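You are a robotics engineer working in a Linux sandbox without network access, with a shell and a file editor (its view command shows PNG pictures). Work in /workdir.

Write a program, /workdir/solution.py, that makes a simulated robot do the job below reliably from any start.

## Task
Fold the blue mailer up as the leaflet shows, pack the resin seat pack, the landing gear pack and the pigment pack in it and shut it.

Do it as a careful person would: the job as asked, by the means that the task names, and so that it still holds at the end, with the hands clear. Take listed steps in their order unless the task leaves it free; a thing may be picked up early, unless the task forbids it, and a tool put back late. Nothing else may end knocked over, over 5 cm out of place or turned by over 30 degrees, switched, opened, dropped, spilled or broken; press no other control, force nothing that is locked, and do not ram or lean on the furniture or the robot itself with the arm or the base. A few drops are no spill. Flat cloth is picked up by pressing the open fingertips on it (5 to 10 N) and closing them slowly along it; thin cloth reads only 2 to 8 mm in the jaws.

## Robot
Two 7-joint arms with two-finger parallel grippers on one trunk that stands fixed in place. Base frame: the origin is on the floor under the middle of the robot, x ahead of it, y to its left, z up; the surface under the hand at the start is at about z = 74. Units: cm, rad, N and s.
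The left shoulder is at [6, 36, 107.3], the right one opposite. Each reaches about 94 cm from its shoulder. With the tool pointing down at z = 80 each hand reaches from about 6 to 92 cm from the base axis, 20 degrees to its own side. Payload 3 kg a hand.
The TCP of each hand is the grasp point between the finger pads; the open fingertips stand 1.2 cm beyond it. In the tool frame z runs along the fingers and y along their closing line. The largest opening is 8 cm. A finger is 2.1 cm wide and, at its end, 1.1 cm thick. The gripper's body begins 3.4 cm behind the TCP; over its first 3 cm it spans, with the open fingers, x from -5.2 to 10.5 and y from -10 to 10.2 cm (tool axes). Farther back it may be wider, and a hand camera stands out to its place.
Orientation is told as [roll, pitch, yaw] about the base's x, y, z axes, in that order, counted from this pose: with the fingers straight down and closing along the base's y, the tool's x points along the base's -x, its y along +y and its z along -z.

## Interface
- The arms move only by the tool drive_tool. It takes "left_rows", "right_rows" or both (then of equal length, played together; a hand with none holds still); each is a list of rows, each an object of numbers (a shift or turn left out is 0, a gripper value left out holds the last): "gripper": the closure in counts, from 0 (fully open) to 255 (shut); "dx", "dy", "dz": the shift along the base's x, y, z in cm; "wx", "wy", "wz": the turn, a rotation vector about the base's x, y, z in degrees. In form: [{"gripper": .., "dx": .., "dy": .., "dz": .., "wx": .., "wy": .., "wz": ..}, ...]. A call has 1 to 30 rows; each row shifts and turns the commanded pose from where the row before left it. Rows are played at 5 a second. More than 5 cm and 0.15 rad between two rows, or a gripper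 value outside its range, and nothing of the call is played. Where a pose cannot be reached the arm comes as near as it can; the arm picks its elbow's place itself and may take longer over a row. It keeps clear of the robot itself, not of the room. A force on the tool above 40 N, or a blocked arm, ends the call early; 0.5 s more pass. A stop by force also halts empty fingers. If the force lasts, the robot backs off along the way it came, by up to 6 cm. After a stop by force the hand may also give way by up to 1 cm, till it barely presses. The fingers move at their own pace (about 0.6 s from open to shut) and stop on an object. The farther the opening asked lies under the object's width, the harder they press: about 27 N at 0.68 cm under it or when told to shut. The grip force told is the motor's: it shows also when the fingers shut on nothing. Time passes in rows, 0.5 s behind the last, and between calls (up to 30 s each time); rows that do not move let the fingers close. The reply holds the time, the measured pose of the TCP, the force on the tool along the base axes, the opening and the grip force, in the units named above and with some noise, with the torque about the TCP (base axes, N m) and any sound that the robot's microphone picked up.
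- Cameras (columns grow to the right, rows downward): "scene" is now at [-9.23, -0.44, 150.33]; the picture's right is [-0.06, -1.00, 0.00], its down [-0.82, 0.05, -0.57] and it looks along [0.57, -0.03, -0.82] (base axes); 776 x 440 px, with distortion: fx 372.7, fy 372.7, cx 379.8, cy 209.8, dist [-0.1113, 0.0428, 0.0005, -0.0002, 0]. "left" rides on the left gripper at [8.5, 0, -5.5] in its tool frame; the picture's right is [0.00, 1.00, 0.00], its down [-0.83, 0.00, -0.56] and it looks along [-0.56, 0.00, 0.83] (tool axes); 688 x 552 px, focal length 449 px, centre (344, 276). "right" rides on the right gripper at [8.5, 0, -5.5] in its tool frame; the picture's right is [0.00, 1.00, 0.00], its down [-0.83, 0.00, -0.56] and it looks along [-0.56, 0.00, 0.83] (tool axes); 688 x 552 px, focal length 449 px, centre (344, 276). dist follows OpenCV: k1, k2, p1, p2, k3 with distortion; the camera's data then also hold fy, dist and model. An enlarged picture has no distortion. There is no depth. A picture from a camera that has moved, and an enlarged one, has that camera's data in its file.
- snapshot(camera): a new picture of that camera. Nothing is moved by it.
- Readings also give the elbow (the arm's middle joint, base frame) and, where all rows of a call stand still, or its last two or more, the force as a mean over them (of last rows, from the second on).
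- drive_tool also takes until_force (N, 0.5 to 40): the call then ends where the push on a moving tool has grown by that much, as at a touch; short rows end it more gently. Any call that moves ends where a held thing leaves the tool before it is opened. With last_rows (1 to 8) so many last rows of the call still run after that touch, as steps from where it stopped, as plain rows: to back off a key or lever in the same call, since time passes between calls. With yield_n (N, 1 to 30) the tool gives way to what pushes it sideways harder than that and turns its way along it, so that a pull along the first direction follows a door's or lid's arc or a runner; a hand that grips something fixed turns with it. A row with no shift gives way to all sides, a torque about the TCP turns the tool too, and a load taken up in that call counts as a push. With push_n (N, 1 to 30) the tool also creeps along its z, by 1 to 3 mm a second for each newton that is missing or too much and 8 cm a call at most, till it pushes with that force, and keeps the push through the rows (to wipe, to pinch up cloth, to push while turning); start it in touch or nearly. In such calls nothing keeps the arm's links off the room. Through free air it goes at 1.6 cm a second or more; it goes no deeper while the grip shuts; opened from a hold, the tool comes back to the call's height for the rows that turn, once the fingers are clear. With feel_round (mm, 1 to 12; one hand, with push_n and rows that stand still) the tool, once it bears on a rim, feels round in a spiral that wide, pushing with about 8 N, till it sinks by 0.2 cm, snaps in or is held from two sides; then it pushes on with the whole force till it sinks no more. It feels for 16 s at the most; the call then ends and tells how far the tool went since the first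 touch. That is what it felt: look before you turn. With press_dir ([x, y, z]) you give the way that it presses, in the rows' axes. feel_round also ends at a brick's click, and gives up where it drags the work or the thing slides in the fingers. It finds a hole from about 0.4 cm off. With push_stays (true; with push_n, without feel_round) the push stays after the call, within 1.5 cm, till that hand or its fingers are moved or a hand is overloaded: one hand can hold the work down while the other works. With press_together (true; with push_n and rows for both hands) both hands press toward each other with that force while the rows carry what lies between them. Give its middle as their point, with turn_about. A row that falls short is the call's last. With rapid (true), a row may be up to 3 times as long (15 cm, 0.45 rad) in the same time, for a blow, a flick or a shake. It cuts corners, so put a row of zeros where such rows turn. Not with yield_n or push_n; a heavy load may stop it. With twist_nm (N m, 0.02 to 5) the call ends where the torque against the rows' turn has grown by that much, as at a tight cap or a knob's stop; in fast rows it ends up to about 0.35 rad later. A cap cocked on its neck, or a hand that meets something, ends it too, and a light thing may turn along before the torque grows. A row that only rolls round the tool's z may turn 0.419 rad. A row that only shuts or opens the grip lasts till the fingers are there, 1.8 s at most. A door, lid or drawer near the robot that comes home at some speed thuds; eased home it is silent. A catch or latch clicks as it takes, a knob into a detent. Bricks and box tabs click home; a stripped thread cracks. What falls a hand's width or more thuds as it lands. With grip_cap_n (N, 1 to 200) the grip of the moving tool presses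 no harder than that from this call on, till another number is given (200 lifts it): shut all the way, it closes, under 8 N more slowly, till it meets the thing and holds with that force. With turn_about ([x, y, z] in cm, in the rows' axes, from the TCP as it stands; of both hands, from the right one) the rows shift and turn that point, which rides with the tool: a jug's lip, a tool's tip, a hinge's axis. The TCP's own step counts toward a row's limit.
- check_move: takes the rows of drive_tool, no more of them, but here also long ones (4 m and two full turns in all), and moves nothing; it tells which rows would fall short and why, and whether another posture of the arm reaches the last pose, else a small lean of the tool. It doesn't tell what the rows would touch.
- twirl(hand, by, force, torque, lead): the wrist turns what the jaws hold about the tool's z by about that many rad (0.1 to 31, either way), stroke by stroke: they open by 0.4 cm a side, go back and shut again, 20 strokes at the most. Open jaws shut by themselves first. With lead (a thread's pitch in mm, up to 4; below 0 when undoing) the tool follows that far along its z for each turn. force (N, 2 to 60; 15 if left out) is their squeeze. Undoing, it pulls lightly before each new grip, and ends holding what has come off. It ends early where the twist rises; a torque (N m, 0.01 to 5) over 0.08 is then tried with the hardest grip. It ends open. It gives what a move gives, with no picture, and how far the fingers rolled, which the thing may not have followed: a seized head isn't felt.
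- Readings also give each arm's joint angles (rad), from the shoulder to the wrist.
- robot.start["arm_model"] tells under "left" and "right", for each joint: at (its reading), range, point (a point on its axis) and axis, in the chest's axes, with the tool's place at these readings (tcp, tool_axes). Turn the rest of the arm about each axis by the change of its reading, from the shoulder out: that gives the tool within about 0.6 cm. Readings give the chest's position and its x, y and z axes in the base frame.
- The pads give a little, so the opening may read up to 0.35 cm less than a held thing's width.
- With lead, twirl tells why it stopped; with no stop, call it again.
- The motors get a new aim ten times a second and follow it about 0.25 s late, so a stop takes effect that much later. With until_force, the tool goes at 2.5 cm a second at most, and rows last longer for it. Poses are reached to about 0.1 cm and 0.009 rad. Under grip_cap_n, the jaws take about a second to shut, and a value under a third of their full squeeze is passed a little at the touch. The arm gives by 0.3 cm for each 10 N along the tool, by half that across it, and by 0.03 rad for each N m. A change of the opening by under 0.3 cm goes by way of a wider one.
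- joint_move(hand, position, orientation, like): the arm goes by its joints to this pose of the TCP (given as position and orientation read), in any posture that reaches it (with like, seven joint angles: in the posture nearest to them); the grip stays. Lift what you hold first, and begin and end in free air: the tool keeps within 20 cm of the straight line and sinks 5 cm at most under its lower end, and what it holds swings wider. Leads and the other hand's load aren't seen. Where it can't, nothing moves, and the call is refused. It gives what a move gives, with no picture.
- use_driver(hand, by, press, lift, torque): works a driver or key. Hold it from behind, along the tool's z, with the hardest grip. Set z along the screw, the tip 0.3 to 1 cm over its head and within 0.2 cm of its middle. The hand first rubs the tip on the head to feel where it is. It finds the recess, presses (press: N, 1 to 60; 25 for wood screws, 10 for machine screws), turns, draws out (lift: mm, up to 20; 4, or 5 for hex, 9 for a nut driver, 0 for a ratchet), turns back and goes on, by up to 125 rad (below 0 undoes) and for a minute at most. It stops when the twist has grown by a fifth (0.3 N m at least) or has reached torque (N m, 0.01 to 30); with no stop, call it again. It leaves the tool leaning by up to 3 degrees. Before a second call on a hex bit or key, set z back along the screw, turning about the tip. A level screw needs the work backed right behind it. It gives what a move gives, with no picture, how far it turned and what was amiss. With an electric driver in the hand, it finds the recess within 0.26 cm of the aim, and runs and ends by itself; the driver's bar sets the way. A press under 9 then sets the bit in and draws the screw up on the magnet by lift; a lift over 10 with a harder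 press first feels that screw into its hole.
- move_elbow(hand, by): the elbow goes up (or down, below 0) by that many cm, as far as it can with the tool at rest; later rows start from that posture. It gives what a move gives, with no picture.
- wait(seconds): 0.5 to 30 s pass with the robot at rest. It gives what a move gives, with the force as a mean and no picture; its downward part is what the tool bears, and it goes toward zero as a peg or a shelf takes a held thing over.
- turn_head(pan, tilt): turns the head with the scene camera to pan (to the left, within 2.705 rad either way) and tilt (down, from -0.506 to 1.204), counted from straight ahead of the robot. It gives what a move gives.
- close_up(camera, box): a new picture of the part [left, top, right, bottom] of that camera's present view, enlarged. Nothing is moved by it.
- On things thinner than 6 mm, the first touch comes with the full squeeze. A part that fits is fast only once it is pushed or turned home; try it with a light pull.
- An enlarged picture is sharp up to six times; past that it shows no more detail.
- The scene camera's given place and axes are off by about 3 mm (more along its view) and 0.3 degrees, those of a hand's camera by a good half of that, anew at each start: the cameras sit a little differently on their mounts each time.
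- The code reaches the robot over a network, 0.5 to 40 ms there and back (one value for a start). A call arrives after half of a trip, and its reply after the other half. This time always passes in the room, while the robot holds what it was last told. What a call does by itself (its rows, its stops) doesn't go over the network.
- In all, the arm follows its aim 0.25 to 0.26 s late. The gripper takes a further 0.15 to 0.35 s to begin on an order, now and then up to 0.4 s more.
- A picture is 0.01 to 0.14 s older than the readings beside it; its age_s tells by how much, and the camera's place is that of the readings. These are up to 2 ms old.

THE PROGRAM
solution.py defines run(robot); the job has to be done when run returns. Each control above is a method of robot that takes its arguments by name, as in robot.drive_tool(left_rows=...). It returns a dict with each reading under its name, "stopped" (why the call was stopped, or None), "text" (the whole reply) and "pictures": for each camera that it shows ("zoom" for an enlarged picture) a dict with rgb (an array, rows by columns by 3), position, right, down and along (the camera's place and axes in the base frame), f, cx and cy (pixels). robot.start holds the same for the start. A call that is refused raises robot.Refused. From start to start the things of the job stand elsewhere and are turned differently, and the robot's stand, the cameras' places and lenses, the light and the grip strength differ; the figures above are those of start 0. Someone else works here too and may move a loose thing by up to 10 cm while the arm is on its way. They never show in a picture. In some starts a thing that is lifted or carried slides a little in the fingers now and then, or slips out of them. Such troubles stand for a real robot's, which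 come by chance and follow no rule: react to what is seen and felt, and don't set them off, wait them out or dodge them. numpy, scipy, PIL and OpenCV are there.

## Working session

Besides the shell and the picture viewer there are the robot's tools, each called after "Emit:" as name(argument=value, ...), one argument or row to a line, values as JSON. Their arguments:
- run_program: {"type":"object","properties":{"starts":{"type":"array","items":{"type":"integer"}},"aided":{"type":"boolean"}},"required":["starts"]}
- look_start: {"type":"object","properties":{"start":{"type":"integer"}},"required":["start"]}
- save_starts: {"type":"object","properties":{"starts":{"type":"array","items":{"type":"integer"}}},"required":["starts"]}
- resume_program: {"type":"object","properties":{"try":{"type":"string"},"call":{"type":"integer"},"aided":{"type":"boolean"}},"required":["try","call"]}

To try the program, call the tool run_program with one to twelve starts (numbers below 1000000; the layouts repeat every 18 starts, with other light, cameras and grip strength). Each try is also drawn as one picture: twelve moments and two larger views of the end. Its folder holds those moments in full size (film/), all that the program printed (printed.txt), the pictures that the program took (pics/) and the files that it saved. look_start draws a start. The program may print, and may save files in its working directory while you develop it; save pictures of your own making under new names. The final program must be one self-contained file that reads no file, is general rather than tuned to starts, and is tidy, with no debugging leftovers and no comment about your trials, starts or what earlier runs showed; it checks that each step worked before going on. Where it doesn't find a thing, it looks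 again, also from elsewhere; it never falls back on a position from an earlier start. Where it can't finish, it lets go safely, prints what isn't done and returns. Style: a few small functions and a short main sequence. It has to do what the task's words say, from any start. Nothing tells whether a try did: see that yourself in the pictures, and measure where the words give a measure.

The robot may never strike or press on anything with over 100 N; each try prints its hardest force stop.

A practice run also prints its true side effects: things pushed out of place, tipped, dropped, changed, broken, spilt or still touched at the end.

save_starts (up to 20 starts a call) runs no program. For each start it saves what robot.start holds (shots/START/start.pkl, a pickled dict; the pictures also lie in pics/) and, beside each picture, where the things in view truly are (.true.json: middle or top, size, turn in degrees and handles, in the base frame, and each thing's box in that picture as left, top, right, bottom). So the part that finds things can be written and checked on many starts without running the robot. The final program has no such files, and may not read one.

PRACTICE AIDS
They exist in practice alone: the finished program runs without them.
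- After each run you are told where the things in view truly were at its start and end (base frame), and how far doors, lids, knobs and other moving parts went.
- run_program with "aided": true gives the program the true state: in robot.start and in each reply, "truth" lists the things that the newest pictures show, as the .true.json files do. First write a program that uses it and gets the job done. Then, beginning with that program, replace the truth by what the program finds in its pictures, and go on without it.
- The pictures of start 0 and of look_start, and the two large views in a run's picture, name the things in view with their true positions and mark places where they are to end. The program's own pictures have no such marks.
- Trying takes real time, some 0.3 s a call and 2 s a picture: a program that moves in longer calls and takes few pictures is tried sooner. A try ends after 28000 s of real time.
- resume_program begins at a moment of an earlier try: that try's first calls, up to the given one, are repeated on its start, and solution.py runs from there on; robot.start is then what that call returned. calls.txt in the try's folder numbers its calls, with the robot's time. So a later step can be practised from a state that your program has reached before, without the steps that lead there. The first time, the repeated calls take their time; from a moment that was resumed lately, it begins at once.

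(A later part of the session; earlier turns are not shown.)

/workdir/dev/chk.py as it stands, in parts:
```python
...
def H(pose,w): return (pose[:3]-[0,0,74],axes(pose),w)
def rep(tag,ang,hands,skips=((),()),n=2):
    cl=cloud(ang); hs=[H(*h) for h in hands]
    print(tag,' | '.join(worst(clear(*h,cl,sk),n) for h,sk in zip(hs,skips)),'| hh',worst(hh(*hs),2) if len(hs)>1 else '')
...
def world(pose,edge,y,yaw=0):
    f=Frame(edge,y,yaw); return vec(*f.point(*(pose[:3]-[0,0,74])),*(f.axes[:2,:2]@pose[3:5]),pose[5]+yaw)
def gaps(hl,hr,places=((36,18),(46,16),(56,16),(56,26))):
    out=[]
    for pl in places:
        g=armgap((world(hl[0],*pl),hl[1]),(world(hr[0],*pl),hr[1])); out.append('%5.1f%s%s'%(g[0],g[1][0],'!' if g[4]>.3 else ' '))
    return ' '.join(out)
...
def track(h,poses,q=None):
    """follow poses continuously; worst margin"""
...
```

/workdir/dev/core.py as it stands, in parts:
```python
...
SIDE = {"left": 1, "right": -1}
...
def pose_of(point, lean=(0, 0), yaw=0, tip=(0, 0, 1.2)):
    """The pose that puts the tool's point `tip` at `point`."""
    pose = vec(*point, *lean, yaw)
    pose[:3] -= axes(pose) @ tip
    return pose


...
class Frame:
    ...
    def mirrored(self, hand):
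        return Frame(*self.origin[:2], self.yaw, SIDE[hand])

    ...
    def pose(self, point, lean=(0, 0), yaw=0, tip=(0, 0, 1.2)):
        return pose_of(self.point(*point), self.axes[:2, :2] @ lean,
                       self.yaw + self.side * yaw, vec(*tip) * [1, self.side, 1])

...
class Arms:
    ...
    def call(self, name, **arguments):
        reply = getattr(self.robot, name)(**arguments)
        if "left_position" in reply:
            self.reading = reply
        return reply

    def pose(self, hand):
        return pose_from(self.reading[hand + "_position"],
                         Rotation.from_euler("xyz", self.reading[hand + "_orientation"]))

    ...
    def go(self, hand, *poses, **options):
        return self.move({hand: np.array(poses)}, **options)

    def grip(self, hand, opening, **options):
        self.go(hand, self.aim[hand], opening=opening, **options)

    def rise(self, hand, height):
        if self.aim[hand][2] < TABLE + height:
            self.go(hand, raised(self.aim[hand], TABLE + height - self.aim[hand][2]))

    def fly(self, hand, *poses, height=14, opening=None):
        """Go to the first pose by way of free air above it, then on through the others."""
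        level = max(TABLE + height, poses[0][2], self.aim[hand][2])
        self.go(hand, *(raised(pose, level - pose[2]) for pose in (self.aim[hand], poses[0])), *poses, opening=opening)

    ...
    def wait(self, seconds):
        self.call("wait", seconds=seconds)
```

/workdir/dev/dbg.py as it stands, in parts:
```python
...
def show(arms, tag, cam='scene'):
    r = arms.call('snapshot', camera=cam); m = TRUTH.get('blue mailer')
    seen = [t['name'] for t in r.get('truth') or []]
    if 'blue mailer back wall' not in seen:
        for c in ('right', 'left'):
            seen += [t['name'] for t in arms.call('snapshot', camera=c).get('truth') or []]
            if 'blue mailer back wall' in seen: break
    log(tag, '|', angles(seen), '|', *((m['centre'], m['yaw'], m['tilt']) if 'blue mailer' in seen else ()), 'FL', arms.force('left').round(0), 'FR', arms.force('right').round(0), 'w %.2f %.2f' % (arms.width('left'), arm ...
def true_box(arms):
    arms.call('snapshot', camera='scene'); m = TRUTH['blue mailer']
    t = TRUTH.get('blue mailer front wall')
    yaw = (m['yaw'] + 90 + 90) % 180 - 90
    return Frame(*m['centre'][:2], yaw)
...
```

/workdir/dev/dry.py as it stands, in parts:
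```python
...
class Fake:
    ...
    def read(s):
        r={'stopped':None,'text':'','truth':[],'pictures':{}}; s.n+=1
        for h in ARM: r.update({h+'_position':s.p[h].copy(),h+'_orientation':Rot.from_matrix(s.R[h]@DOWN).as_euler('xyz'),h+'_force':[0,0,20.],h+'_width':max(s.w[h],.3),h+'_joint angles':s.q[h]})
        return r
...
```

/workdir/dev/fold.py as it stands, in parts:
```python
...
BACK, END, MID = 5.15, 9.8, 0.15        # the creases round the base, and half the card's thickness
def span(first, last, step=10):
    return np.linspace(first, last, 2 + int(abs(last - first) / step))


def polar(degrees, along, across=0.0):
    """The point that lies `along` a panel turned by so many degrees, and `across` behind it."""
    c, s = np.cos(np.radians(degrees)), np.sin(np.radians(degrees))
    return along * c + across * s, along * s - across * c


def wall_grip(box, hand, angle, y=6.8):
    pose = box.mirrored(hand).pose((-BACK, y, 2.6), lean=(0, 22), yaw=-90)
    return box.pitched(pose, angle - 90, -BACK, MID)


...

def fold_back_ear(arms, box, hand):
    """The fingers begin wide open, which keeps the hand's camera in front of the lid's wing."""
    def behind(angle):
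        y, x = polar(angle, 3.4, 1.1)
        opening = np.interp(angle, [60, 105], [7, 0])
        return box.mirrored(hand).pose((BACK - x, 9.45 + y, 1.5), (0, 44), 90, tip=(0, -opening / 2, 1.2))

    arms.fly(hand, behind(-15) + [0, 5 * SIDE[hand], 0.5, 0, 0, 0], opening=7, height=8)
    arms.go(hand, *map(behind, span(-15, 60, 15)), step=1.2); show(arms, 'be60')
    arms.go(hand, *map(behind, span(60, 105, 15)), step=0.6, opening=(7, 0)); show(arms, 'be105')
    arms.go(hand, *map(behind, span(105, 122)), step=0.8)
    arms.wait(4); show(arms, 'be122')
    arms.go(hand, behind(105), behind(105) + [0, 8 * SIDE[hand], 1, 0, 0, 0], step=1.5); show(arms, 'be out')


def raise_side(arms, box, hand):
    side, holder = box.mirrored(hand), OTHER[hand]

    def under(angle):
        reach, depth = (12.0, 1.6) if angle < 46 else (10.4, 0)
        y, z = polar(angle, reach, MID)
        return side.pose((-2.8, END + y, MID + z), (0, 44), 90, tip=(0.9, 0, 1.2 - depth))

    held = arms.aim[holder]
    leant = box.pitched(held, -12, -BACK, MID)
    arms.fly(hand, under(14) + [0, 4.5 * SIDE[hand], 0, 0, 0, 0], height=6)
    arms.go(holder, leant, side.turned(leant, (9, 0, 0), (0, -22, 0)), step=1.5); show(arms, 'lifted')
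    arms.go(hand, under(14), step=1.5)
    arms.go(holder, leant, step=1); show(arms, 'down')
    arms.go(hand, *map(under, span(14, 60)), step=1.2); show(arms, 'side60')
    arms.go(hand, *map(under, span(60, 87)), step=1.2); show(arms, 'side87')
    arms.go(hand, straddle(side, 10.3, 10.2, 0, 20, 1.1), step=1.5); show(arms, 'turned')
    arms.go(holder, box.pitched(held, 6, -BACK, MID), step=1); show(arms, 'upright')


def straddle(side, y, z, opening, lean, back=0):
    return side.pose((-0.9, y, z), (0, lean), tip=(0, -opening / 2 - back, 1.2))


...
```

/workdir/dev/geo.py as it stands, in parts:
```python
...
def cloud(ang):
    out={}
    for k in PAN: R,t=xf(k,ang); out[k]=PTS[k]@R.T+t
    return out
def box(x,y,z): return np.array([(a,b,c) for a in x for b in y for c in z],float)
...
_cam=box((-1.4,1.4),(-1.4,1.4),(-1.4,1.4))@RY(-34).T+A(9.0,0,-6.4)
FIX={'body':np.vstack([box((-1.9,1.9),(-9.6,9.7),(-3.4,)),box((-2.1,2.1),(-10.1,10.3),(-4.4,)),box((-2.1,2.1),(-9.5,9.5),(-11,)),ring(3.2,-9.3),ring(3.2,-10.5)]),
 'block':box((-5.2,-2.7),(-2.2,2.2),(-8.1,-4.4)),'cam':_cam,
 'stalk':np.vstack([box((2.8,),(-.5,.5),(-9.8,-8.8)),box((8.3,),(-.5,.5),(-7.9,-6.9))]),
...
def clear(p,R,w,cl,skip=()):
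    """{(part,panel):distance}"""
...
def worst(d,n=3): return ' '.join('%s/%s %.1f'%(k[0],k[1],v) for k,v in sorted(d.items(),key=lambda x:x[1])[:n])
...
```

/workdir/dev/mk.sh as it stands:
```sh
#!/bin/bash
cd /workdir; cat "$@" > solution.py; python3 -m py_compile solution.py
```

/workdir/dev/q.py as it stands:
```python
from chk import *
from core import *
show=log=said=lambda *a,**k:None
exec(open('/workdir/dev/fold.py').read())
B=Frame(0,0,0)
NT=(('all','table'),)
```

Emit:
resume_program(
  try="056_start13",
  call=133,
  aided=true,
)

```text
start 13: the program ran to its end; ended at 359 s after 103 calls; force stops 0; side effects: mailer front is still touched; mailer right front ear is still touched; picture: runs/060_start13/film.png
truly, at the start (base frame, cm): blue mailer middle [53.3, 16.5, 74.1], turned -83.0 degrees; resin seat pack middle [51.8, -32.4, 75.2], turned 169.0 degrees; blue mailer inside top [53.7, 16.5, 74.3], turned -83.0 degrees; landing gear pack middle [52.7, -25.3, 75.2], turned 172.0 degrees; pigment pack middle [53.7, -18.2, 75.2], turned 175.0 degrees; spares tray middle [52.7, -25.3, 74.4], turned 172.0 degrees; blue mailer left outer wall middle [51.7, 29.1, 74.1], turned to -0.0 degrees (shut 90.0, open 0.0); blue mailer front wall middle [45.4, 15.4, 74.1], turned to 0.0 degrees (shut 90.0, open 0.0); blue mailer left front ear middle [44.0, 27.1, 74.1], turned to -0.0 degrees (shut 90.0, open 0.0); blue mailer left wall top middle [51.3, 32.3, 74.1], turned to -0.0 degrees (shut 90.0, open 0.0); blue mailer left back ear middle [59.7, 29.1, 74.1], turned to 0.0 degrees (shut 90.0, open 0.0); blue mailer back wall middle [61.3, 17.5, 74.1], turned to -0.0 degrees (shut 90.0, open 0.0); blue mailer left inner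 wall middle [50.9, 35.5, 74.1], turned to -0.0 degrees (shut 90.0, open 0.0); blue mailer right inner wall middle [55.8, -2.5, 74.1], turned to -0.0 degrees (shut 90.0, open 0.0); blue mailer right front ear middle [47.0, 3.8, 74.1], turned to -0.0 degrees (shut 90.0, open 0.0); blue mailer right outer wall middle [55.0, 3.8, 74.1], turned to -0.0 degrees (shut 90.0, open 0.0)
truly, at the end (base frame, cm): blue mailer middle [46.9, 27.9, 74.2], turned -88.0 degrees; resin seat pack middle [51.8, -32.4, 75.2], turned 169.0 degrees; blue mailer inside top [47.3, 27.9, 74.3], turned -88.0 degrees; landing gear pack middle [52.7, -25.3, 75.2], turned 172.0 degrees; pigment pack middle [53.7, -18.2, 75.2], turned 175.0 degrees; blue mailer right front ear middle [42.1, 20.4, 76.9], turned to 172.0 degrees (shut 90.0, open 0.0); blue mailer front wall middle [41.5, 27.7, 77.0], turned to 84.2 degrees (shut 90.0, open 0.0); blue mailer right outer wall middle [47.4, 15.1, 74.2], turned to 0.1 degrees (shut 90.0, open 0.0); blue mailer right wall top middle [47.5, 11.9, 74.2], turned to -0.0 degrees (shut 90.0, open 0.0); blue mailer right back ear middle [53.2, 16.4, 76.9], turned to -13.0 degrees (shut 90.0, open 0.0); blue mailer left lid wing middle [52.3, 38.9, 85.0], turned to 0.4 degrees (shut 90.0, open 0.0); blue mailer left back ear middle [52.3, 39.7, 76.9], turned to -13.0 degrees (shut 90.0, open 0.0); blue mailer right inner wall middle [47.6, 8.7, 74.2], turned to 0.2 degrees (shut 90.0, open 0.0); blue mailer back wall middle [52.3, 28.0, 77.1], turned to 86.3 degrees (shut 90.0, open 0.0); blue mailer right lid wing middle [53.1, 17.3, 85.0], turned to 0.0 degrees (shut 90.0, open 0.0); blue mailer lid middle [52.7, 28.1, 84.9], turned to 1.0 degrees (shut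 90.0, open 0.0)
truly, parts that move: blue mailer left outer wall turns from 90 (shut) to 0 (open) degrees: -0 at the start, -0 to 0.1 on the way, 0.1 at the end; blue mailer front wall turns from 90 (shut) to 0 (open) degrees: 0 at the start, 0 to 85.2 on the way, 84.2 at the end; blue mailer left front ear turns from 90 (shut) to 0 (open) degrees: -0 at the start, -0 to 103.5 on the way, 103.5 at the end; blue mailer left wall top turns from 90 (shut) to 0 (open) degrees: -0 at the start, -0 to -0 on the way, 0 at the end; blue mailer left back ear turns from 90 (shut) to 0 (open) degrees: 0 at the start, -13.1 to 0 on the way, -13 at the end; blue mailer back wall turns from 90 (shut) to 0 (open) degrees: -0 at the start, -0 to 86.4 on the way, 86.3 at the end; blue mailer left inner wall turns from 90 (shut) to 0 (open) degrees: -0 at the start, -0 to -0 on the way, 0 at the end; blue mailer right inner wall turns from 90 (shut) to 0 (open) degrees: -0 at the start, -0 to 0.3 on the way, 0.2 at the end
```

```bash
cd /workdir; d=$(ls -d runs/*|tail -1); cat $d/log.txt
```

```text
14 12 ['14.2:0.3', '13.8:0.4', '13.4:2.9'] [0.1 2.9 2.5] [-0.01, -0.03, 0.01]
15  | B=86 F=85 Lbe=-13 Rbe=-13 Rfe=172 | [47.1, 27.7, 74.1] -89.0 0 FL [0. 3. 2.] FR [-1. -1. 12.] w 0.00 0.57
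29 8.5 ['13.4:-0.6', '13.0:2.0', '12.6:2.7'] [-0.3  2.7 -0.4] [-0.05, 0.0, 0.01]
32  | F=85 Lbe=-13 Lfe=104 Rbe=-13 Rfe=172 | [47.1, 27.7, 74.2] -90.0 1 FL [-0.  3. -0.] FR [-2. -1. 13.] w 0.00 0.60
56 (60, 0) ['2.1:-0.4', '1.8:-0.2', '1.5:2.7'] [-0.2 -0.6  2.7] [0.12, -0.02, -0.03]
57  | B=86 F=84 Lbe=-13 Rbe=-13 Rfe=172 | [47.0, 27.8, 74.2] -88.0 0 FL [-0. -1.  3.] FR [-1. -0. 13.] w 0.00 0.59
74 (60, 20) ['3.9:0.4', '3.6:1.5', '3.3:7.8'] [-4.2 -1.8  7.8] [0.25, -0.53, -0.01]
75  | B=86 F=84 Lbe=-13 Rbe=-13 Rfe=172 | [47.0, 27.8, 74.2] -88.0 0 FL [-4. -2.  8.] FR [-0.  0. 11.] w 0.00 0.59
90 (80, 0) ['4.5:-0.2', '4.2:0.5', '3.9:2.9'] [ 0.4 -0.2  2.9] [0.1, 0.01, -0.05]
91  | B=86 F=84 Lbe=-13 Rbe=-13 Rfe=172 | [46.9, 27.8, 74.2] -88.0 0 FL [ 0. -0.  3.] FR [-0.  1. 13.] w 0.00 0.59
101 (80, 20) ['6.0:0.3', '5.7:2.5', '5.4:7.8'] [-4.3 -2.7  7.8] [0.51, -0.24, 0.25]
102  | B=86 F=84 Lbe=-13 Rbe=-13 Rfe=172 | [46.9, 27.9, 74.2] -88.0 0 FL [-4. -3.  8.] FR [ 1.  0. 11.] w 0.00 0.59
```

```bash
cd /workdir; python3 - <<'E'
s=open('dev/geo.py').read()
a=s.index("FIX={'body'"); b=s.index("'cam':_cam")
s=s[:a]+"FIX={'body':np.vstack([box((-2,2),(-9.6,9.7),(-3.4,)),box((-3.3,3.3),(-10.1,10.2),(-4.0,-10)),box((-5.2,5.2),(-6.5,6.5),(-5.0,-10))]),\n "+s[b:]
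open('dev/geo.py','w').write(s)
E
cat > /tmp/a.py <<'E'
import sys; sys.path.insert(0,'/workdir/dev')
from q import *
st=dict(front=90,fearL=92,fearR=104,bearR=-13,bearL=90,outerL=90,topL=66,innerL=114)
L=(straddle(B,8.6,1.9,1.2,0),1.2)
for lean,yaw,y in (((0,0),0,-6),((0,-30),-90,-6.5),((0,-45),-90,-6.5),((0,-20),-45,-6)):
  print(lean,yaw)
  for b in (50,63,80,95):
    x,z=polar(b,18.5,.15)
    R=(B.pose((BACK+x+1.0,y,z),lean,yaw),0)
    rep(b,dict(st,back=b),[L,R],[(('f','innerL'),('f','outerL')),(('f','flap'),)]); print('    ',gaps(L,R,((45,27),(56,27),(40,18))))
E
python3 /tmp/a.py
```

```text
(0, 0) 0
50 fp/topL -0.2 body/topL 0.1 | fp/lid 2.0 fm/lid 2.0 | hh body/stalk 6.7 body/cam 7.4
       8.0a    2.4a!   8.7a 
63 fp/topL -0.2 body/topL 0.1 | fp/lid 2.1 fm/lid 2.1 | hh body/cam 6.5 body/body 8.1
       6.5a    5.4a!   8.1L 
80 fp/topL -0.2 body/topL 0.1 | body/flap 2.0 fp/lid 2.4 | hh link6/body 3.7 link7/body 4.2
       3.6L   -1.2a!   3.9L 
95 body/wingL -0.4 body/lid -0.4 | body/flap 2.0 fp/lid 2.5 | hh link6/body 0.7 link7/body 3.0
       0.5L    0.6L    0.7L 
(0, -30) -90
50 fp/topL -0.2 body/topL 0.1 | fm/lid 1.8 fm/wingR 2.4 | hh body/body 7.6 link7/body 11.1
      11.9a   12.2a!  13.1a 
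63 fp/topL -0.2 body/topL 0.1 | fm/lid 1.6 fp/lid 2.3 | hh body/body 7.6 link6/cam 9.7
       9.5L    9.6L   11.6L 
80 fp/topL -0.2 body/topL 0.1 | fp/lid 1.5 fm/lid 1.5 | hh link6/cam 6.5 link6/stalk 6.6
       5.1L    5.2L    8.9L 
95 body/wingL -0.4 body/lid -0.4 | fp/lid 1.6 fm/lid 1.6 | hh link6/stalk 5.3 link6/cam 5.4
       2.0L    2.1L    6.4L 
(0, -45) -90
50 fp/topL -0.2 body/topL 0.1 | fm/lid 1.6 fm/wingR 2.3 | hh body/body 8.3 link6/body 12.0
      13.7L   13.8L   14.6L 
63 fp/topL -0.2 body/topL 0.1 | fm/lid 1.4 fp/lid 2.3 | hh body/body 8.0 link6/cam 9.9
      10.3L   10.4L   13.2L 
80 fp/topL -0.2 body/topL 0.1 | fm/lid 1.3 fp/lid 1.5 | hh link6/stalk 7.4 link6/cam 7.5
       6.2L    6.3L   10.5L 
95 body/wingL -0.4 body/lid -0.4 | fp/lid 1.4 fm/lid 1.4 | hh body/fp 5.5 body/fm 5.5
       3.4L    3.5L    7.8L 
(0, -20) -45
50 fp/topL -0.2 body/topL 0.1 | fm/lid 1.8 fp/lid 1.9 | hh body/stalk 8.2 body/cam 8.2
      10.4a    5.1a!  10.7L 
63 fp/topL -0.2 body/topL 0.1 | fm/lid 1.9 fp/lid 2.1 | hh link6/cam 6.7 body/cam 7.6
       8.4L    8.4L!   8.4L 
80 fp/topL -0.2 body/topL 0.1 | fm/lid 1.9 body/flap 2.0 | hh link6/cam 4.0 link6/stalk 5.7
       5.2L    5.3L    5.6L 
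95 body/wingL -0.4 body/lid -0.4 | fm/lid 1.8 fp/lid 2.0 | hh link6/cam 3.7 link6/stalk 4.2
       1.2L    1.3L    5.0L 
```

```bash
cd /workdir; cat > dev/t.py <<'E'
def main(arms):
    box = true_box(arms); hand = 'left'
    arms.aim['right'] = arms.pose('right')
    def behind(angle):
        y, x = polar(angle, 3.4, 1.1)
        return box.mirrored(hand).pose((BACK - x, 9.45 + y, 2.4), (0, 58), 90, tip=(0, -3.5, 1.2))
    arms.fly(hand, behind(-15) + [0, 5 * SIDE[hand], 0.5, 0, 0, 0], opening=7, height=8)
    arms.go(hand, *map(behind, span(-15, 75, 15)), step=1.2)
    for t in (0, 30, 60, 120, 240):
        for _ in range(t // 30): arms.wait(30)
        show(arms, 'held %d' % t)
        arms.go(hand, *map(behind, span(75, 15, 15)), step=1.2); arms.wait(1); show(arms, 'rest')
        arms.go(hand, *map(behind, span(15, 75, 15)), step=1.2)
    arms.grip('right', 6); arms.rise('right', 14); show(arms, 'R free'); arms.wait(30); show(arms, 'later')
E
dev/mk.sh dev/core.py dev/dbg.py dev/fold.py dev/t.py
```

```text
(no output)
```

Emit:
resume_program(
  try="056_start13",
  call=133,
  aided=true,
)

```text
start 13: the program ran to its end; ended at 771 s after 51 calls; force stops 0; side effects: none; picture: runs/061_start13/film.png
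truly, at the start (base frame, cm): blue mailer middle [53.3, 16.5, 74.1], turned -83.0 degrees; resin seat pack middle [51.8, -32.4, 75.2], turned 169.0 degrees; blue mailer inside top [53.7, 16.5, 74.3], turned -83.0 degrees; landing gear pack middle [52.7, -25.3, 75.2], turned 172.0 degrees; pigment pack middle [53.7, -18.2, 75.2], turned 175.0 degrees; spares tray middle [52.7, -25.3, 74.4], turned 172.0 degrees; blue mailer left outer wall middle [51.7, 29.1, 74.1], turned to -0.0 degrees (shut 90.0, open 0.0); blue mailer front wall middle [45.4, 15.4, 74.1], turned to 0.0 degrees (shut 90.0, open 0.0); blue mailer left front ear middle [44.0, 27.1, 74.1], turned to -0.0 degrees (shut 90.0, open 0.0); blue mailer left wall top middle [51.3, 32.3, 74.1], turned to -0.0 degrees (shut 90.0, open 0.0); blue mailer left back ear middle [59.7, 29.1, 74.1], turned to 0.0 degrees (shut 90.0, open 0.0); blue mailer back wall middle [61.3, 17.5, 74.1], turned to -0.0 degrees (shut 90.0, open 0.0); blue mailer left inner wall middle [50.9, 35.5, 74.1], turned to -0.0 degrees (shut 90.0, open 0.0); blue mailer right inner wall middle [55.8, -2.5, 74.1], turned to -0.0 degrees (shut 90.0, open 0.0); blue mailer right front ear middle [47.0, 3.8, 74.1], turned to -0.0 degrees (shut 90.0, open 0.0); blue mailer right outer wall middle [55.0, 3.8, 74.1], turned to -0.0 degrees (shut 90.0, open 0.0)
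truly, at the end (base frame, cm): blue mailer middle [45.5, 27.1, 74.1], turned -88.0 degrees; resin seat pack middle [51.8, -32.4, 75.2], turned 169.0 degrees; blue mailer inside top [45.9, 27.1, 74.3], turned -88.0 degrees; landing gear pack middle [52.7, -25.3, 75.2], turned 172.0 degrees; pigment pack middle [53.7, -18.2, 75.2], turned 175.0 degrees; blue mailer left outer wall middle [45.0, 39.8, 74.2], turned to 0.0 degrees (shut 90.0, open 0.0); blue mailer left wall top middle [44.9, 43.1, 74.2], turned to -0.0 degrees (shut 90.0, open 0.0); blue mailer left back ear middle [49.1, 38.5, 77.0], turned to 38.0 degrees (shut 90.0, open 0.0); blue mailer left front ear middle [41.9, 35.9, 77.1], turned to 103.1 degrees (shut 90.0, open 0.0); blue mailer left inner wall middle [44.8, 46.2, 74.2], turned to -0.0 degrees (shut 90.0, open 0.0); blue mailer left lid wing middle [51.1, 38.1, 84.9], turned to -0.7 degrees (shut 90.0, open 0.0); blue mailer right front ear middle [42.6, 18.0, 77.1], turned to 103.5 degrees (shut 90.0, open 0.0); blue mailer right lid wing middle [51.9, 16.5, 84.9], turned to 0.0 degrees (shut 90.0, open 0.0); blue mailer lid middle [51.4, 27.3, 84.9], turned to 0.4 degrees (shut 90.0, open 0.0); blue mailer front wall middle [40.0, 26.9, 77.0], turned to 83.5 degrees (shut 90.0, open 0.0); blue mailer tuck flap middle [51.9, 27.3, 92.4], turned to 0.7 degrees (shut 90.0, open 0.0)
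truly, parts that move: blue mailer left outer wall turns from 90 (shut) to 0 (open) degrees: -0 at the start, -0 to 0.1 on the way, 0 at the end; blue mailer front wall turns from 90 (shut) to 0 (open) degrees: 0 at the start, 0 to 85 on the way, 83.5 at the end; blue mailer left front ear turns from 90 (shut) to 0 (open) degrees: -0 at the start, -0 to 103.5 on the way, 103.1 at the end; blue mailer left wall top turns from 90 (shut) to 0 (open) degrees: -0 at the start, -0 to -0 on the way, -0 at the end; blue mailer left back ear turns from 90 (shut) to 0 (open) degrees: 0 at the start, -13.1 to 66.8 on the way, 38 at the end; blue mailer back wall turns from 90 (shut) to 0 (open) degrees: -0 at the start, -0 to 92.3 on the way, 85.7 at the end; blue mailer left inner wall turns from 90 (shut) to 0 (open) degrees: -0 at the start, -0 to -0 on the way, -0 at the end; blue mailer right inner wall turns from 90 (shut) to 0 (open) degrees: -0 at the start, -0 to 0.3 on the way, 0.3 at the end
```

```bash
cd /workdir; d=$(ls -d runs/*|tail -1); cat $d/log.txt
```

```text
7 held 0 | B=92 F=85 Lbe=62 Lfe=104 Rbe=-13 Rfe=172 | [46.9, 27.8, 74.2] -89.0 0 FL [0. 1. 0.] FR [-3. -2. 15.] w 6.99 0.59
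10 rest | B=88 F=85 Lbe=29 Lfe=104 Rfe=172 | [47.0, 27.8, 74.2] -89.0 0 FL [-0. -0.  0.] FR [-2. -2. 14.] w 6.99 0.59
13 held 30 | B=87 F=85 Lbe=64 Lfe=104 Rfe=172 | [47.0, 27.8, 74.2] -88.0 0 FL [ 1.  1. -0.] FR [-2. -1. 14.] w 6.99 0.59
16 rest | B=87 F=84 Lbe=36 Lfe=104 Rfe=172 | [47.0, 27.8, 74.2] -88.0 0 FL [-0. -1.  0.] FR [-1. -0. 13.] w 6.99 0.59
20 held 60 | B=88 F=84 Lbe=66 Lfe=103 Rfe=172 | [47.0, 27.8, 74.2] -88.0 0 FL [0. 1. 0.] FR [-0. -1. 14.] w 6.99 0.59
23 rest | B=87 F=84 Lbe=37 Lfe=103 Rfe=172 | [47.0, 27.8, 74.2] -88.0 0 FL [-0.  1.  0.] FR [-1. -1. 12.] w 6.99 0.59
29 held 120 | B=87 F=84 Lbe=67 Lfe=103 Rfe=172 | [47.0, 27.8, 74.2] -88.0 0 FL [0. 1. 0.] FR [-1. -2. 12.] w 6.99 0.59
32 rest | B=87 F=84 Lbe=38 Lfe=103 Rfe=172 | [47.0, 27.8, 74.2] -88.0 0 FL [-0.  0.  0.] FR [-0. -2. 13.] w 6.99 0.59
42 held 240 | B=87 F=84 Lbe=66 Lfe=103 Rfe=172 | [47.0, 27.8, 74.2] -88.0 0 FL [0. 1. 0.] FR [-1. -1. 12.] w 6.99 0.59
45 rest | B=86 F=84 Lbe=38 Lfe=103 Rfe=172 | [47.0, 27.9, 74.2] -88.0 0 FL [0. 0. 0.] FR [-1. -1. 11.] w 6.99 0.59
49 R free | B=86 F=84 Lbe=38 Lfe=103 Rfe=104 | [45.5, 27.1, 74.1] -88.0 0 FL [ 0. -1.  0.] FR [-1.  0.  0.] w 6.99 6.05
51 later | B=86 F=84 Lbe=38 Lfe=103 Rfe=104 | [45.5, 27.1, 74.1] -88.0 0 FL [-0.  0. -1.] FR [-0.  1.  1.] w 6.99 6.05
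```

```bash
cd /workdir; cat > dev/t.py <<'E'
def main(arms):
    box = true_box(arms); hand = 'left'
    arms.aim['right'] = arms.pose('right')
    def at(angle, side, y=6.8):
        x, z = polar(angle, 18, side * 1.25)
        return box.pose((BACK + x, y, MID + z), (0, 40), 90 - 20 * side)
    def look(tag):
        arms.call('snapshot', camera='scene'); r = arms.call('snapshot', camera='right'); show(arms, tag)
    arms.fly(hand, at(100, -1, 14), opening=0, height=20)
    for b in (72, 55, 35):
        arms.go(hand, at(100, -1, 14), at(100, -1), *(at(a, -1) for a in span(100, b)), step=3); arms.wait(2); look('back %d' % b)
        arms.go(hand, *(at(a, -1) for a in span(b, 100)), at(100, -1, 16), step=3); look('rest')
        arms.go(hand, at(45, 1, 16), at(45, 1), *(at(a, 1) for a in span(45, 94)), step=3); look('fwd')
        arms.go(hand, *(at(a, 1) for a in span(94, 65)), at(65, 1, 16), step=2); look('rest')
E
dev/mk.sh dev/core.py dev/dbg.py dev/fold.py dev/t.py
```

```text
(no output)
```

Emit:
resume_program(
  try="056_start13",
  call=133,
  aided=true,
)

```text
start 13: the program ran to its end; ended at 303 s after 53 calls; force stops 0; side effects: mailer front is still touched; mailer right front ear is still touched; picture: runs/062_start13/film.png
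truly, at the start (base frame, cm): blue mailer middle [53.3, 16.5, 74.1], turned -83.0 degrees; resin seat pack middle [51.8, -32.4, 75.2], turned 169.0 degrees; blue mailer inside top [53.7, 16.5, 74.3], turned -83.0 degrees; landing gear pack middle [52.7, -25.3, 75.2], turned 172.0 degrees; pigment pack middle [53.7, -18.2, 75.2], turned 175.0 degrees; spares tray middle [52.7, -25.3, 74.4], turned 172.0 degrees; blue mailer left outer wall middle [51.7, 29.1, 74.1], turned to -0.0 degrees (shut 90.0, open 0.0); blue mailer front wall middle [45.4, 15.4, 74.1], turned to 0.0 degrees (shut 90.0, open 0.0); blue mailer left front ear middle [44.0, 27.1, 74.1], turned to -0.0 degrees (shut 90.0, open 0.0); blue mailer left wall top middle [51.3, 32.3, 74.1], turned to -0.0 degrees (shut 90.0, open 0.0); blue mailer left back ear middle [59.7, 29.1, 74.1], turned to 0.0 degrees (shut 90.0, open 0.0); blue mailer back wall middle [61.3, 17.5, 74.1], turned to -0.0 degrees (shut 90.0, open 0.0); blue mailer left inner wall middle [50.9, 35.5, 74.1], turned to -0.0 degrees (shut 90.0, open 0.0); blue mailer right inner wall middle [55.8, -2.5, 74.1], turned to -0.0 degrees (shut 90.0, open 0.0); blue mailer right front ear middle [47.0, 3.8, 74.1], turned to -0.0 degrees (shut 90.0, open 0.0); blue mailer right outer wall middle [55.0, 3.8, 74.1], turned to -0.0 degrees (shut 90.0, open 0.0)
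truly, at the end (base frame, cm): blue mailer middle [47.0, 27.8, 74.2], turned -88.0 degrees; resin seat pack middle [51.8, -32.4, 75.2], turned 169.0 degrees; blue mailer inside top [47.4, 27.9, 74.3], turned -88.0 degrees; landing gear pack middle [52.7, -25.3, 75.2], turned 172.0 degrees; pigment pack middle [53.7, -18.2, 75.2], turned 175.0 degrees; blue mailer right front ear middle [42.1, 20.4, 76.9], turned to 172.0 degrees (shut 90.0, open 0.0); blue mailer front wall middle [41.5, 27.7, 77.0], turned to 84.3 degrees (shut 90.0, open 0.0); blue mailer right outer wall middle [47.4, 15.1, 74.2], turned to 0.5 degrees (shut 90.0, open 0.0); blue mailer right wall top middle [47.5, 11.9, 74.2], turned to -0.0 degrees (shut 90.0, open 0.0); blue mailer left lid wing middle [54.5, 38.9, 84.6], turned to 0.3 degrees (shut 90.0, open 0.0); blue mailer right back ear middle [53.6, 16.3, 76.7], turned to -9.8 degrees (shut 90.0, open 0.0); blue mailer right inner wall middle [47.6, 8.7, 74.2], turned to 0.2 degrees (shut 90.0, open 0.0); blue mailer back wall middle [52.9, 28.0, 77.0], turned to 74.5 degrees (shut 90.0, open 0.0); blue mailer right lid wing middle [55.3, 17.3, 84.6], turned to -1.3 degrees (shut 90.0, open 0.0); blue mailer lid middle [54.9, 28.1, 84.6], turned to 1.3 degrees (shut 90.0, open 0.0); blue mailer left front ear middle [43.4, 36.7, 77.1], turned to 103.5 degrees (shut 90.0, open 0.0)
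truly, parts that move: blue mailer left outer wall turns from 90 (shut) to 0 (open) degrees: -0 at the start, -0 to -0 on the way, -0 at the end; blue mailer front wall turns from 90 (shut) to 0 (open) degrees: 0 at the start, 0 to 85.9 on the way, 84.3 at the end; blue mailer left front ear turns from 90 (shut) to 0 (open) degrees: -0 at the start, -0 to 103.5 on the way, 103.5 at the end; blue mailer left wall top turns from 90 (shut) to 0 (open) degrees: -0 at the start, -0 to -0 on the way, -0 at the end; blue mailer left back ear turns from 90 (shut) to 0 (open) degrees: 0 at the start, -10.8 to 0 on the way, -8.6 at the end; blue mailer back wall turns from 90 (shut) to 0 (open) degrees: -0 at the start, -0 to 93 on the way, 74.5 at the end; blue mailer left inner wall turns from 90 (shut) to 0 (open) degrees: -0 at the start, -0 to -0 on the way, -0 at the end; blue mailer right inner wall turns from 90 (shut) to 0 (open) degrees: -0 at the start, -0 to 0.3 on the way, 0.2 at the end
```

```bash
cd /workdir; d=$(ls -d runs/*|tail -1); cat $d/log.txt
```

```text
7 back 72 | B=70 F=85 Rbe=-13 Rfe=172 | [47.0, 27.8, 74.2] -89.0 0 FL [0. 0. 1.] FR [-2. -0. 13.] w 0.00 0.56
11 rest | B=70 F=85 Lfe=104 Rbe=-13 Rfe=172 | [47.0, 27.8, 74.2] -89.0 0 FL [ 0. -0.  1.] FR [-3. -2. 14.] w 0.00 0.56
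15 fwd | B=92 F=85 Rbe=-13 Rfe=172 Rw=-8 lid=3 tuck flap=3 | [47.0, 27.8, 74.2] -89.0 1 FL [ 2. -0.  0.] FR [-3. -2. 14.] w 0.00 0.56
19 rest | B=88 F=84 Lfe=104 Rbe=-13 Rfe=172 | [47.0, 27.8, 74.2] -89.0 0 FL [ 1.  1. -1.] FR [-1. -1. 13.] w 0.00 0.56
24 back 55 | B=55 F=85 Lbe=-11 Rbe=-11 Rfe=172 lid=-2 | [47.0, 27.8, 74.2] -89.0 1 FL [0. 1. 0.] FR [-1. -2. 14.] w 0.00 0.56
28 rest | B=67 F=84 Lbe=-11 Lfe=104 Rbe=-10 Rfe=172 | [47.0, 27.8, 74.2] -89.0 0 FL [-1.  0.  0.] FR [-2. -1. 14.] w 0.00 0.56
32 fwd | B=93 F=84 Rbe=-10 Rfe=172 Rw=-8 lid=3 tuck flap=4 | [47.0, 27.8, 74.2] -88.0 0 FL [ 1. -1.  1.] FR [-2. -1. 14.] w 0.00 0.56
36 rest | B=88 F=84 Lfe=104 Rbe=-10 Rfe=172 | [47.0, 27.8, 74.2] -88.0 0 FL [-0. -0.  0.] FR [-2.  0. 14.] w 0.00 0.56
41 back 35 | B=36 F=85 Lbe=-5 Rbe=-5 Rfe=172 lid=-3 | [47.0, 27.8, 74.2] -89.0 0 FL [-0.  0.  0.] FR [-1.  0. 13.] w 0.00 0.56
45 rest | B=56 F=84 Lbe=-9 Lfe=104 Rbe=-8 Rfe=172 | [47.0, 27.8, 74.2] -88.0 0 FL [ 0. -0.  0.] FR [ 0.  0. 12.] w 0.00 0.56
49 fwd | B=91 F=86 Rbe=-10 Rfe=172 Rw=-6 lid=3 tuck flap=2 | [47.0, 27.8, 74.3] -88.0 2 FL [1. 0. 0.] FR [-2. -2. 13.] w 0.00 0.56
53 rest | B=74 F=84 Lfe=104 Rbe=-10 Rfe=172 | [47.0, 27.8, 74.2] -88.0 0 FL [ 1.  0. -0.] FR [-2. -1. 14.] w 0.00 0.56
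```

```bash
cd /workdir
cat > /tmp/a.py <<'E'
import sys; sys.path.insert(0,'/workdir/dev')
from q import *
import itertools,pickle
from multiprocessing import Pool
LX=np.arange(-45,16,10); LY=np.arange(-10,66,10); YW=np.arange(-90,136,15); AS=[-13,20,50,80,105,130,160]
def job(k):
    f,a=k; w=8 if f else 0
    b=np.interp(a,[100,160],[88,68]); st=dict(front=85,back=b,fearL=104,fearR=104,bearR=-13,bearL=a)
    cl={n:v for n,v in cloud(st).items() if not n.endswith('R')}
    P=on('bearL',st,5.15+2.6,9.45+3.6,.15-1.3)+[0,0,74]
    out=np.zeros((len(LX),len(LY),len(YW)))
    for (i,lx),(j,ly),(m,yw) in itertools.product(enumerate(LX),enumerate(LY),enumerate(YW)):
        p=pose_of(P,(lx,ly),yw,tip=(0,f*4.55,1.2)); d=clear(*H(p,w),cl)
        for n in (('fp','fm') if not f else ('fp',) if f>0 else ('fm',)): d[n,'bearL']+=1.2
        out[i,j,m]=min(d.values())
    return out
ks=list(itertools.product((0,1,-1),AS))
with Pool(2) as p: R=dict(zip(ks,p.map(job,ks)))
pickle.dump(R,open('/tmp/R.pkl','wb'))
from scipy.ndimage import maximum_filter
for f in (0,1,-1):
    print('finger',f)
    for a in AS:
        o=R[f,a]; idx=np.argsort(-o.ravel())[:4]; print(a,[(int(LX[i]),int(LY[j]),int(YW[m]),round(o[i,j,m],1)) for i,j,m in zip(*np.unravel_index(idx,o.shape))])
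    V=[R[f,AS[0]]]
    for a in AS[1:]: V.append(np.minimum(maximum_filter(V[-1],5,mode='constant',cval=-9),R[f,a]))
    print('best path',V[-1].max(),[v.max().round(1) for v in V])
E
time python3 /tmp/a.py
```

```text
finger 0
-13 [(15, 50, 90, np.float64(0.7)), (5, 60, 90, np.float64(0.4)), (5, 50, 90, np.float64(0.4)), (-35, 50, 135, np.float64(0.2))]
20 [(5, 50, 105, np.float64(0.7)), (-15, 50, 90, np.float64(0.7)), (-5, 50, 75, np.float64(0.6)), (-5, 50, 120, np.float64(0.6))]
50 [(-15, 50, 90, np.float64(0.8)), (-25, 50, 105, np.float64(0.7)), (-25, 30, -30, np.float64(0.7)), (-25, 40, 105, np.float64(0.6))]
80 [(-25, 50, 120, np.float64(1.2)), (-25, 30, -15, np.float64(1.1)), (-25, 20, 0, np.float64(1.0)), (-25, 50, 105, np.float64(0.9))]
105 [(-25, 20, 15, np.float64(0.8)), (-25, 20, 0, np.float64(0.6)), (-15, 0, 0, np.float64(0.6)), (-25, 30, -15, np.float64(0.6))]
130 [(-15, 10, 0, np.float64(1.2)), (-15, 20, 0, np.float64(1.1)), (-15, 0, 0, np.float64(1.0)), (-15, 30, 0, np.float64(1.0))]
160 [(-15, 0, 0, np.float64(1.0)), (-15, 10, 15, np.float64(1.0)), (-15, -10, -15, np.float64(1.0)), (-15, 20, 15, np.float64(1.0))]
best path -0.6288552373573838 [np.float64(0.7), np.float64(0.7), np.float64(0.7), np.float64(0.7), np.float64(0.4), np.float64(-0.1), np.float64(-0.6)]
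finger 1
-13 [(15, 50, 75, np.float64(1.1)), (15, 60, 75, np.float64(1.0)), (15, 50, 60, np.float64(1.0)), (5, 60, 75, np.float64(0.8))]
20 [(15, 50, 75, np.float64(1.1)), (-15, 50, 105, np.float64(1.1)), (-25, 50, 120, np.float64(0.9)), (-5, 50, 90, np.float64(0.9))]
50 [(-35, 40, 135, np.float64(1.3)), (-25, 50, 120, np.float64(1.1)), (-25, 40, -15, np.float64(1.1)), (-35, 30, 0, np.float64(0.9))]
80 [(-25, 40, -15, np.float64(1.3)), (-25, 30, 0, np.float64(1.2)), (-25, 40, 0, np.float64(1.1)), (-25, 20, 0, np.float64(1.1))]
105 [(-25, 40, 0, np.float64(1.2)), (-25, 30, 0, np.float64(0.9)), (-25, 40, 15, np.float64(0.9)), (-25, 40, -15, np.float64(0.9))]
130 [(-15, 0, 0, np.float64(1.4)), (-15, 10, 0, np.float64(1.3)), (-15, 10, -15, np.float64(1.1)), (-15, 20, 0, np.float64(1.1))]
160 [(-15, 20, 0, np.float64(1.1)), (-15, 10, 0, np.float64(1.1)), (-15, 0, -15, np.float64(1.1)), (-15, 30, 15, np.float64(1.1))]
best path 0.05610513157310795 [np.float64(1.1), np.float64(1.1), np.float64(0.9), np.float64(0.8), np.float64(0.4), np.float64(0.1), np.float64(0.1)]
finger -1
-13 [(15, 50, 75, np.float64(0.9)), (-15, 60, 105, np.float64(0.6)), (-5, 60, 120, np.float64(0.6)), (15, 60, 75, np.float64(0.5))]
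20 [(15, 50, 75, np.float64(1.1)), (5, 60, 90, np.float64(0.9)), (15, 50, 90, np.float64(0.9)), (-5, 50, 105, np.float64(0.9))]
50 [(-35, 30, -60, np.float64(0.9)), (5, 60, 90, np.float64(0.9)), (-5, 60, 105, np.float64(0.8)), (-35, 20, -45, np.float64(0.8))]
80 [(-5, 60, 90, np.float64(0.6)), (-15, 60, 105, np.float64(0.6)), (-25, 30, -45, np.float64(0.5)), (-25, 0, 15, np.float64(0.5))]
105 [(-15, 60, 105, np.float64(0.9)), (-15, 0, 0, np.float64(0.6)), (-15, -10, 0, np.float64(0.6)), (-15, 10, 0, np.float64(0.5))]
130 [(-15, 0, 0, np.float64(1.3)), (-15, 0, 15, np.float64(1.1)), (-15, -10, 0, np.float64(1.1)), (-15, -10, 15, np.float64(1.1))]
160 [(-25, -10, -15, np.float64(1.2)), (-15, 0, 15, np.float64(1.1)), (-25, 0, -15, np.float64(1.1)), (-15, -10, 0, np.float64(1.1))]
best path 0.06788360503662005 [np.float64(0.9), np.float64(0.9), np.float64(0.9), np.float64(0.6), np.float64(0.6), np.float64(0.6), np.float64(0.1)]
real	0m38.156s
user	1m3.903s
sys	0m0.367s
```

```bash
cd /workdir; cat > /tmp/b.py <<'E'
import sys; sys.path.insert(0,'/workdir/dev')
from q import *
from scipy.optimize import minimize
def ev(v,a,b,r=3.8,full=False,w=8):
    lx,ly,yw,h=v
    st=dict(front=85,back=b,fearL=104,fearR=104,bearR=-13,bearL=a)
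    if (a,b) not in C: C[a,b]={n:v for n,v in cloud(st).items() if not n.endswith('R')}
    P=on('bearL',st,5.15+np.clip(h,1,3.8),9.45+r,.15-1.2)+[0,0,74]
    p=pose_of(P,(lx,ly),yw,tip=(0,w/2+.55,1.2)); d=clear(*H(p,w),C[a,b]); d['fp','bearL']+=1.2
    return worst(d,3) if full else -min(d.values())
C={}
for a,b in ((-13,88),(0,88),(20,88),(50,88),(80,88)):
    best=min((minimize(ev,x0,args=(a,b),method='Nelder-Mead',options=dict(maxfev=250,initial_simplex=np.vstack([x0,x0+np.diag([8,8,12,.6])]))) for x0 in (np.array([-35,35,-10,3.]),np.array([-30,50,15,3.]),np.array([-20,45,-25,3.3]))),key=lambda r:r.fun)
    print(a,best.x.round(1),ev(best.x,a,b,full=True))
E
python3 /tmp/b.py
```

```text
-13 [ -1.2  62.1 -51.6   3.8] body/table 1.0 body/wingL 1.0 cam/innerL 1.0
0 [ -4.4  60.2 -48.    7.7] body/table 1.2 cam/innerL 1.2 body/wingL 1.2
20 [ -3.8  58.6 -44.5   3.9] fp/bearL 1.3 body/table 1.3 body/innerL 1.4
50 [-18.7  51.2 -32.9   3.7] fp/bearL 1.5 fm/fearL 1.5 body/innerL 1.5
80 [-24.4  39.5 -24.8   3.5] fp/bearL 1.7 body/wingL 1.7 fm/front 1.7
```

```bash
cd /workdir; cat >> dev/fold.py <<'E'
E
python3 - <<'E'
s=open('/workdir/dev/fold.py').read()
a=s.index('def fold_back_ear'); b=s.index('def raise_side')
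s=s[:a]+'''def back_ear_pose(box, hand, angle):
    """The outer finger behind the ear; the hand swings round the lid's wing as the ear turns."""
    keys = [-15, 20, 50, 80, 110, 140, 170]
    y, x = polar(angle, 3.6, np.interp(angle, [80, 170], [1.2, 1.0]))
    lean = np.interp(angle, keys, [-1, -5, -18, -25, -24, -18, -13]), np.interp(angle, keys, [61, 58, 51, 40, 30, 22, 18])
    yaw = np.interp(angle, keys, [-52, -45, -33, -22, -10, -4, 0])
    give = np.interp(angle, [110, 170], [0, 1.6])
    return box.mirrored(hand).pose((BACK - x + give, 9.45 + y, np.interp(angle, [80, 140], [3.7, 3.1])), lean, yaw, tip=(0, 4.55, 1.2))


def fold_back_ear(arms, box, hand):
    path = [back_ear_pose(box, hand, angle) for angle in span(-15, 170, 15)]
    arms.fly(hand, path[0] + [1, 7 * SIDE[hand], 1, 0, 0, 0], path[0], opening=8, height=10); show(arms, 'be start')
    arms.go(hand, *path[1:7], step=1.2); show(arms, 'be70')
    arms.go(hand, *path[7:11], step=1.2); show(arms, 'be127')
    arms.go(hand, *path[11:], step=1.2); show(arms, 'be170')
    arms.wait(8)
    arms.go(hand, *path[:5:-1], step=1.5)
    arms.go(hand, path[6] + [-1, 7 * SIDE[hand], 3, 0, 0, 0]); show(arms, 'be out')


def stand_lid(arms, box, hand):
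    """Push the lid from behind till the back wall stands upright."""
    def behind(angle, y=6.8):
        x, z = polar(angle, 18, 1.25)
        return box.mirrored(hand).pose((BACK + x, y, MID + z), (0, 40), 70)

    arms.fly(hand, behind(52, 16), opening=0, height=22)
    arms.go(hand, *map(behind, span(52, 96)), step=2.5); show(arms, 'lid pushed')
    arms.go(hand, behind(80), behind(80, 16), step=2); show(arms, 'lid stands')


'''+s[b:]
open('/workdir/dev/fold.py','w').write(s)
E
cat > /tmp/a.py <<'E'
import sys; sys.path.insert(0,'/workdir/dev')
from q import *
for a in (-15,0,20,35,50,65,80,95,110,125,140,155,170):
    p=back_ear_pose(B,'left',a)
    for b in ((84,92) if a<100 else (np.interp(a,[100,170],[80,66]),)):
        rep('%d B%d'%(a,b),dict(front=85,back=b,fearL=-11,bearL=a),[(p,8),(wall_grip(B,'right',84),.6)],[(('fp','bearL'),),(('f','front'),)],3)
for h in ('left','right'):
  for x in (45,52,58):
    print(h,x,track(h,[world(back_ear_pose(B,h,a),x,27) for a in (-15,20,50,80,110,140,170)]))
for a in (-15,50,110,170):
    print(gaps((back_ear_pose(B,'left',a),8),(wall_grip(B,'right',84),.6),((45,27),(58,27))),gaps((wall_grip(B,'left',84),.6),(back_ear_pose(B,'right',a),8),((45,27),(58,27))))
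E
python3 /tmp/a.py
```

```text
-15 B84 body/wingL 0.8 cam/innerL 0.9 body/table 0.9 | fm/fearR 0.1 fp/fearR 0.2 body/fearR 0.3 | hh fm/body 10.8 fp/body 12.4
-15 B92 body/wingL 0.3 cam/innerL 0.9 body/table 0.9 | fm/fearR 0.1 fp/fearR 0.2 body/fearR 0.3 | hh fm/body 10.8 fp/body 12.4
0 B84 body/table 1.1 cam/innerL 1.2 body/wingL 1.3 | fm/fearR 0.1 fp/fearR 0.2 body/fearR 0.3 | hh fm/body 10.7 fp/body 12.3
0 B92 body/wingL 0.6 body/table 1.1 cam/innerL 1.2 | fm/fearR 0.1 fp/fearR 0.2 body/fearR 0.3 | hh fm/body 10.7 fp/body 12.3
20 B84 body/table 1.2 body/innerL 1.2 cam/innerL 1.4 | fm/fearR 0.1 fp/fearR 0.2 body/fearR 0.3 | hh fm/body 10.2 fp/body 12.3
20 B92 body/wingL 0.9 body/table 1.2 body/innerL 1.2 | fm/fearR 0.1 fp/fearR 0.2 body/fearR 0.3 | hh fm/body 10.2 fp/body 12.3
35 B84 body/innerL 1.1 cam/innerL 1.5 body/table 1.6 | fm/fearR 0.1 fp/fearR 0.2 body/fearR 0.3 | hh fm/body 9.2 fm/link7 12.1
35 B92 body/wingL 1.0 body/innerL 1.1 cam/innerL 1.5 | fm/fearR 0.1 fp/fearR 0.2 body/fearR 0.3 | hh fm/body 9.2 fm/link7 12.1
50 B84 body/innerL 1.3 fp/outerL 1.7 body/table 1.8 | fm/fearR 0.1 fp/fearR 0.2 body/fearR 0.3 | hh fm/body 8.6 body/body 11.2
50 B92 body/wingL 1.3 body/innerL 1.3 fp/outerL 1.7 | fm/fearR 0.1 fp/fearR 0.2 body/fearR 0.3 | hh fm/body 8.6 body/body 11.2
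65 B84 body/innerL 1.7 fp/outerL 1.7 fm/front 2.1 | fm/fearR 0.1 fp/fearR 0.2 body/fearR 0.3 | hh fm/body 7.8 body/body 9.3
65 B92 body/wingL 1.1 body/innerL 1.7 fp/outerL 1.7 | fm/fearR 0.1 fp/fearR 0.2 body/fearR 0.3 | hh fm/body 7.8 body/body 9.3
80 B84 body/fearL 1.3 fp/outerL 1.8 cam/fearL 1.8 | fm/fearR 0.1 fp/fearR 0.2 body/fearR 0.3 | hh fm/body 7.2 body/body 7.4
80 B92 body/wingL 1.2 body/fearL 1.3 fp/outerL 1.8 | fm/fearR 0.1 fp/fearR 0.2 body/fearR 0.3 | hh fm/body 7.2 body/body 7.4
95 B84 body/fearL 0.9 body/front 1.5 fp/outerL 1.8 | fm/fearR 0.1 fp/fearR 0.2 body/fearR 0.3 | hh body/body 5.7 fm/body 6.0
95 B92 body/wingL 0.8 body/fearL 0.9 body/front 1.5 | fm/fearR 0.1 fp/fearR 0.2 body/fearR 0.3 | hh body/body 5.7 fm/body 6.0
110 B78 body/fearL 0.5 body/front 1.0 fp/base 1.7 | fm/fearR 0.1 fp/fearR 0.2 body/fearR 0.3 | hh body/body 3.7 body/link7 4.8
125 B75 body/front 0.9 body/fearL 0.9 fp/base 1.7 | fm/fearR 0.1 fp/fearR 0.2 body/fearR 0.3 | hh body/body 2.0 fm/body 3.5
140 B72 fp/back 1.5 cam/front 1.5 body/wingL 1.5 | fm/fearR 0.1 fp/fearR 0.2 body/fearR 0.3 | hh body/body 0.5 fm/body 2.5
155 B69 body/wingL 0.9 cam/front 1.0 fp/back 1.0 | fm/fearR 0.1 fp/fearR 0.2 body/fearR 0.3 | hh body/body -0.6 fm/body 1.8
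170 B66 body/wingL 0.2 fp/back 0.4 body/lid 0.4 | fm/fearR 0.1 fp/fearR 0.2 body/fearR 0.3 | hh body/body -1.3 fm/body 1.6
left 45 0.75(j4,q6 1.4) 0.64(j4,q6 1.3) 0.45(j4,q6 1.1) 0.34(j4,q6 0.8) 0.35(j4,q6 0.6) 0.44(j4,q6 0.4) 0.52(j4,q6 0.3)
left 52 0.96(j4,q6 1.4) 0.84(j4,q6 1.3) 0.64(j4,q6 1.1) 0.53(j4,q6 0.8) 0.54(j4,q6 0.6) 0.62(j4,q6 0.4) 0.70(j4,q6 0.3)
left 58 1.01(j2,q6 1.4) 1.03(j4,q6 1.3) 0.82(j4,q6 1.0) 0.70(j4,q6 0.8) 0.71(j4,q6 0.5) 0.78(j4,q6 0.4) 0.87(j4,q6 0.4)
right 45 0.97(j2,q6 0.5) 0.81(j5,q6 0.4) 0.26(j5,q6 0.3) 0.00(j5,q6 0.2) 0.14(j5,q6 -0.2) !2 0.00(j6,q6 -0.6) !19 0.00(j6,q6 -0.6)
right 52 0.83(j2,q6 0.5) 0.87(j2,q6 0.4) 0.51(j5,q6 0.2) 0.15(j5,q6 0.1) 0.29(j6,q6 -0.3) !12 0.00(j6,q6 -0.6) 0.68(j2,q6 0.5)
right 58 0.71(j2,q6 0.5) 0.76(j2,q6 0.3) 0.64(j6,q6 0.1) 0.48(j5,q6 -0.1) 0.04(j6,q6 -0.5) !29 0.00(j2,q6 -0.6) 0.57(j2,q6 0.6)
 20.5R   20.5R   13.4L   13.1L 
 15.8R   15.8R   10.1L    9.6L 
  8.8R    8.8R    3.7L    3.4L 
  5.7a    3.3a    2.7L    3.0L 
```

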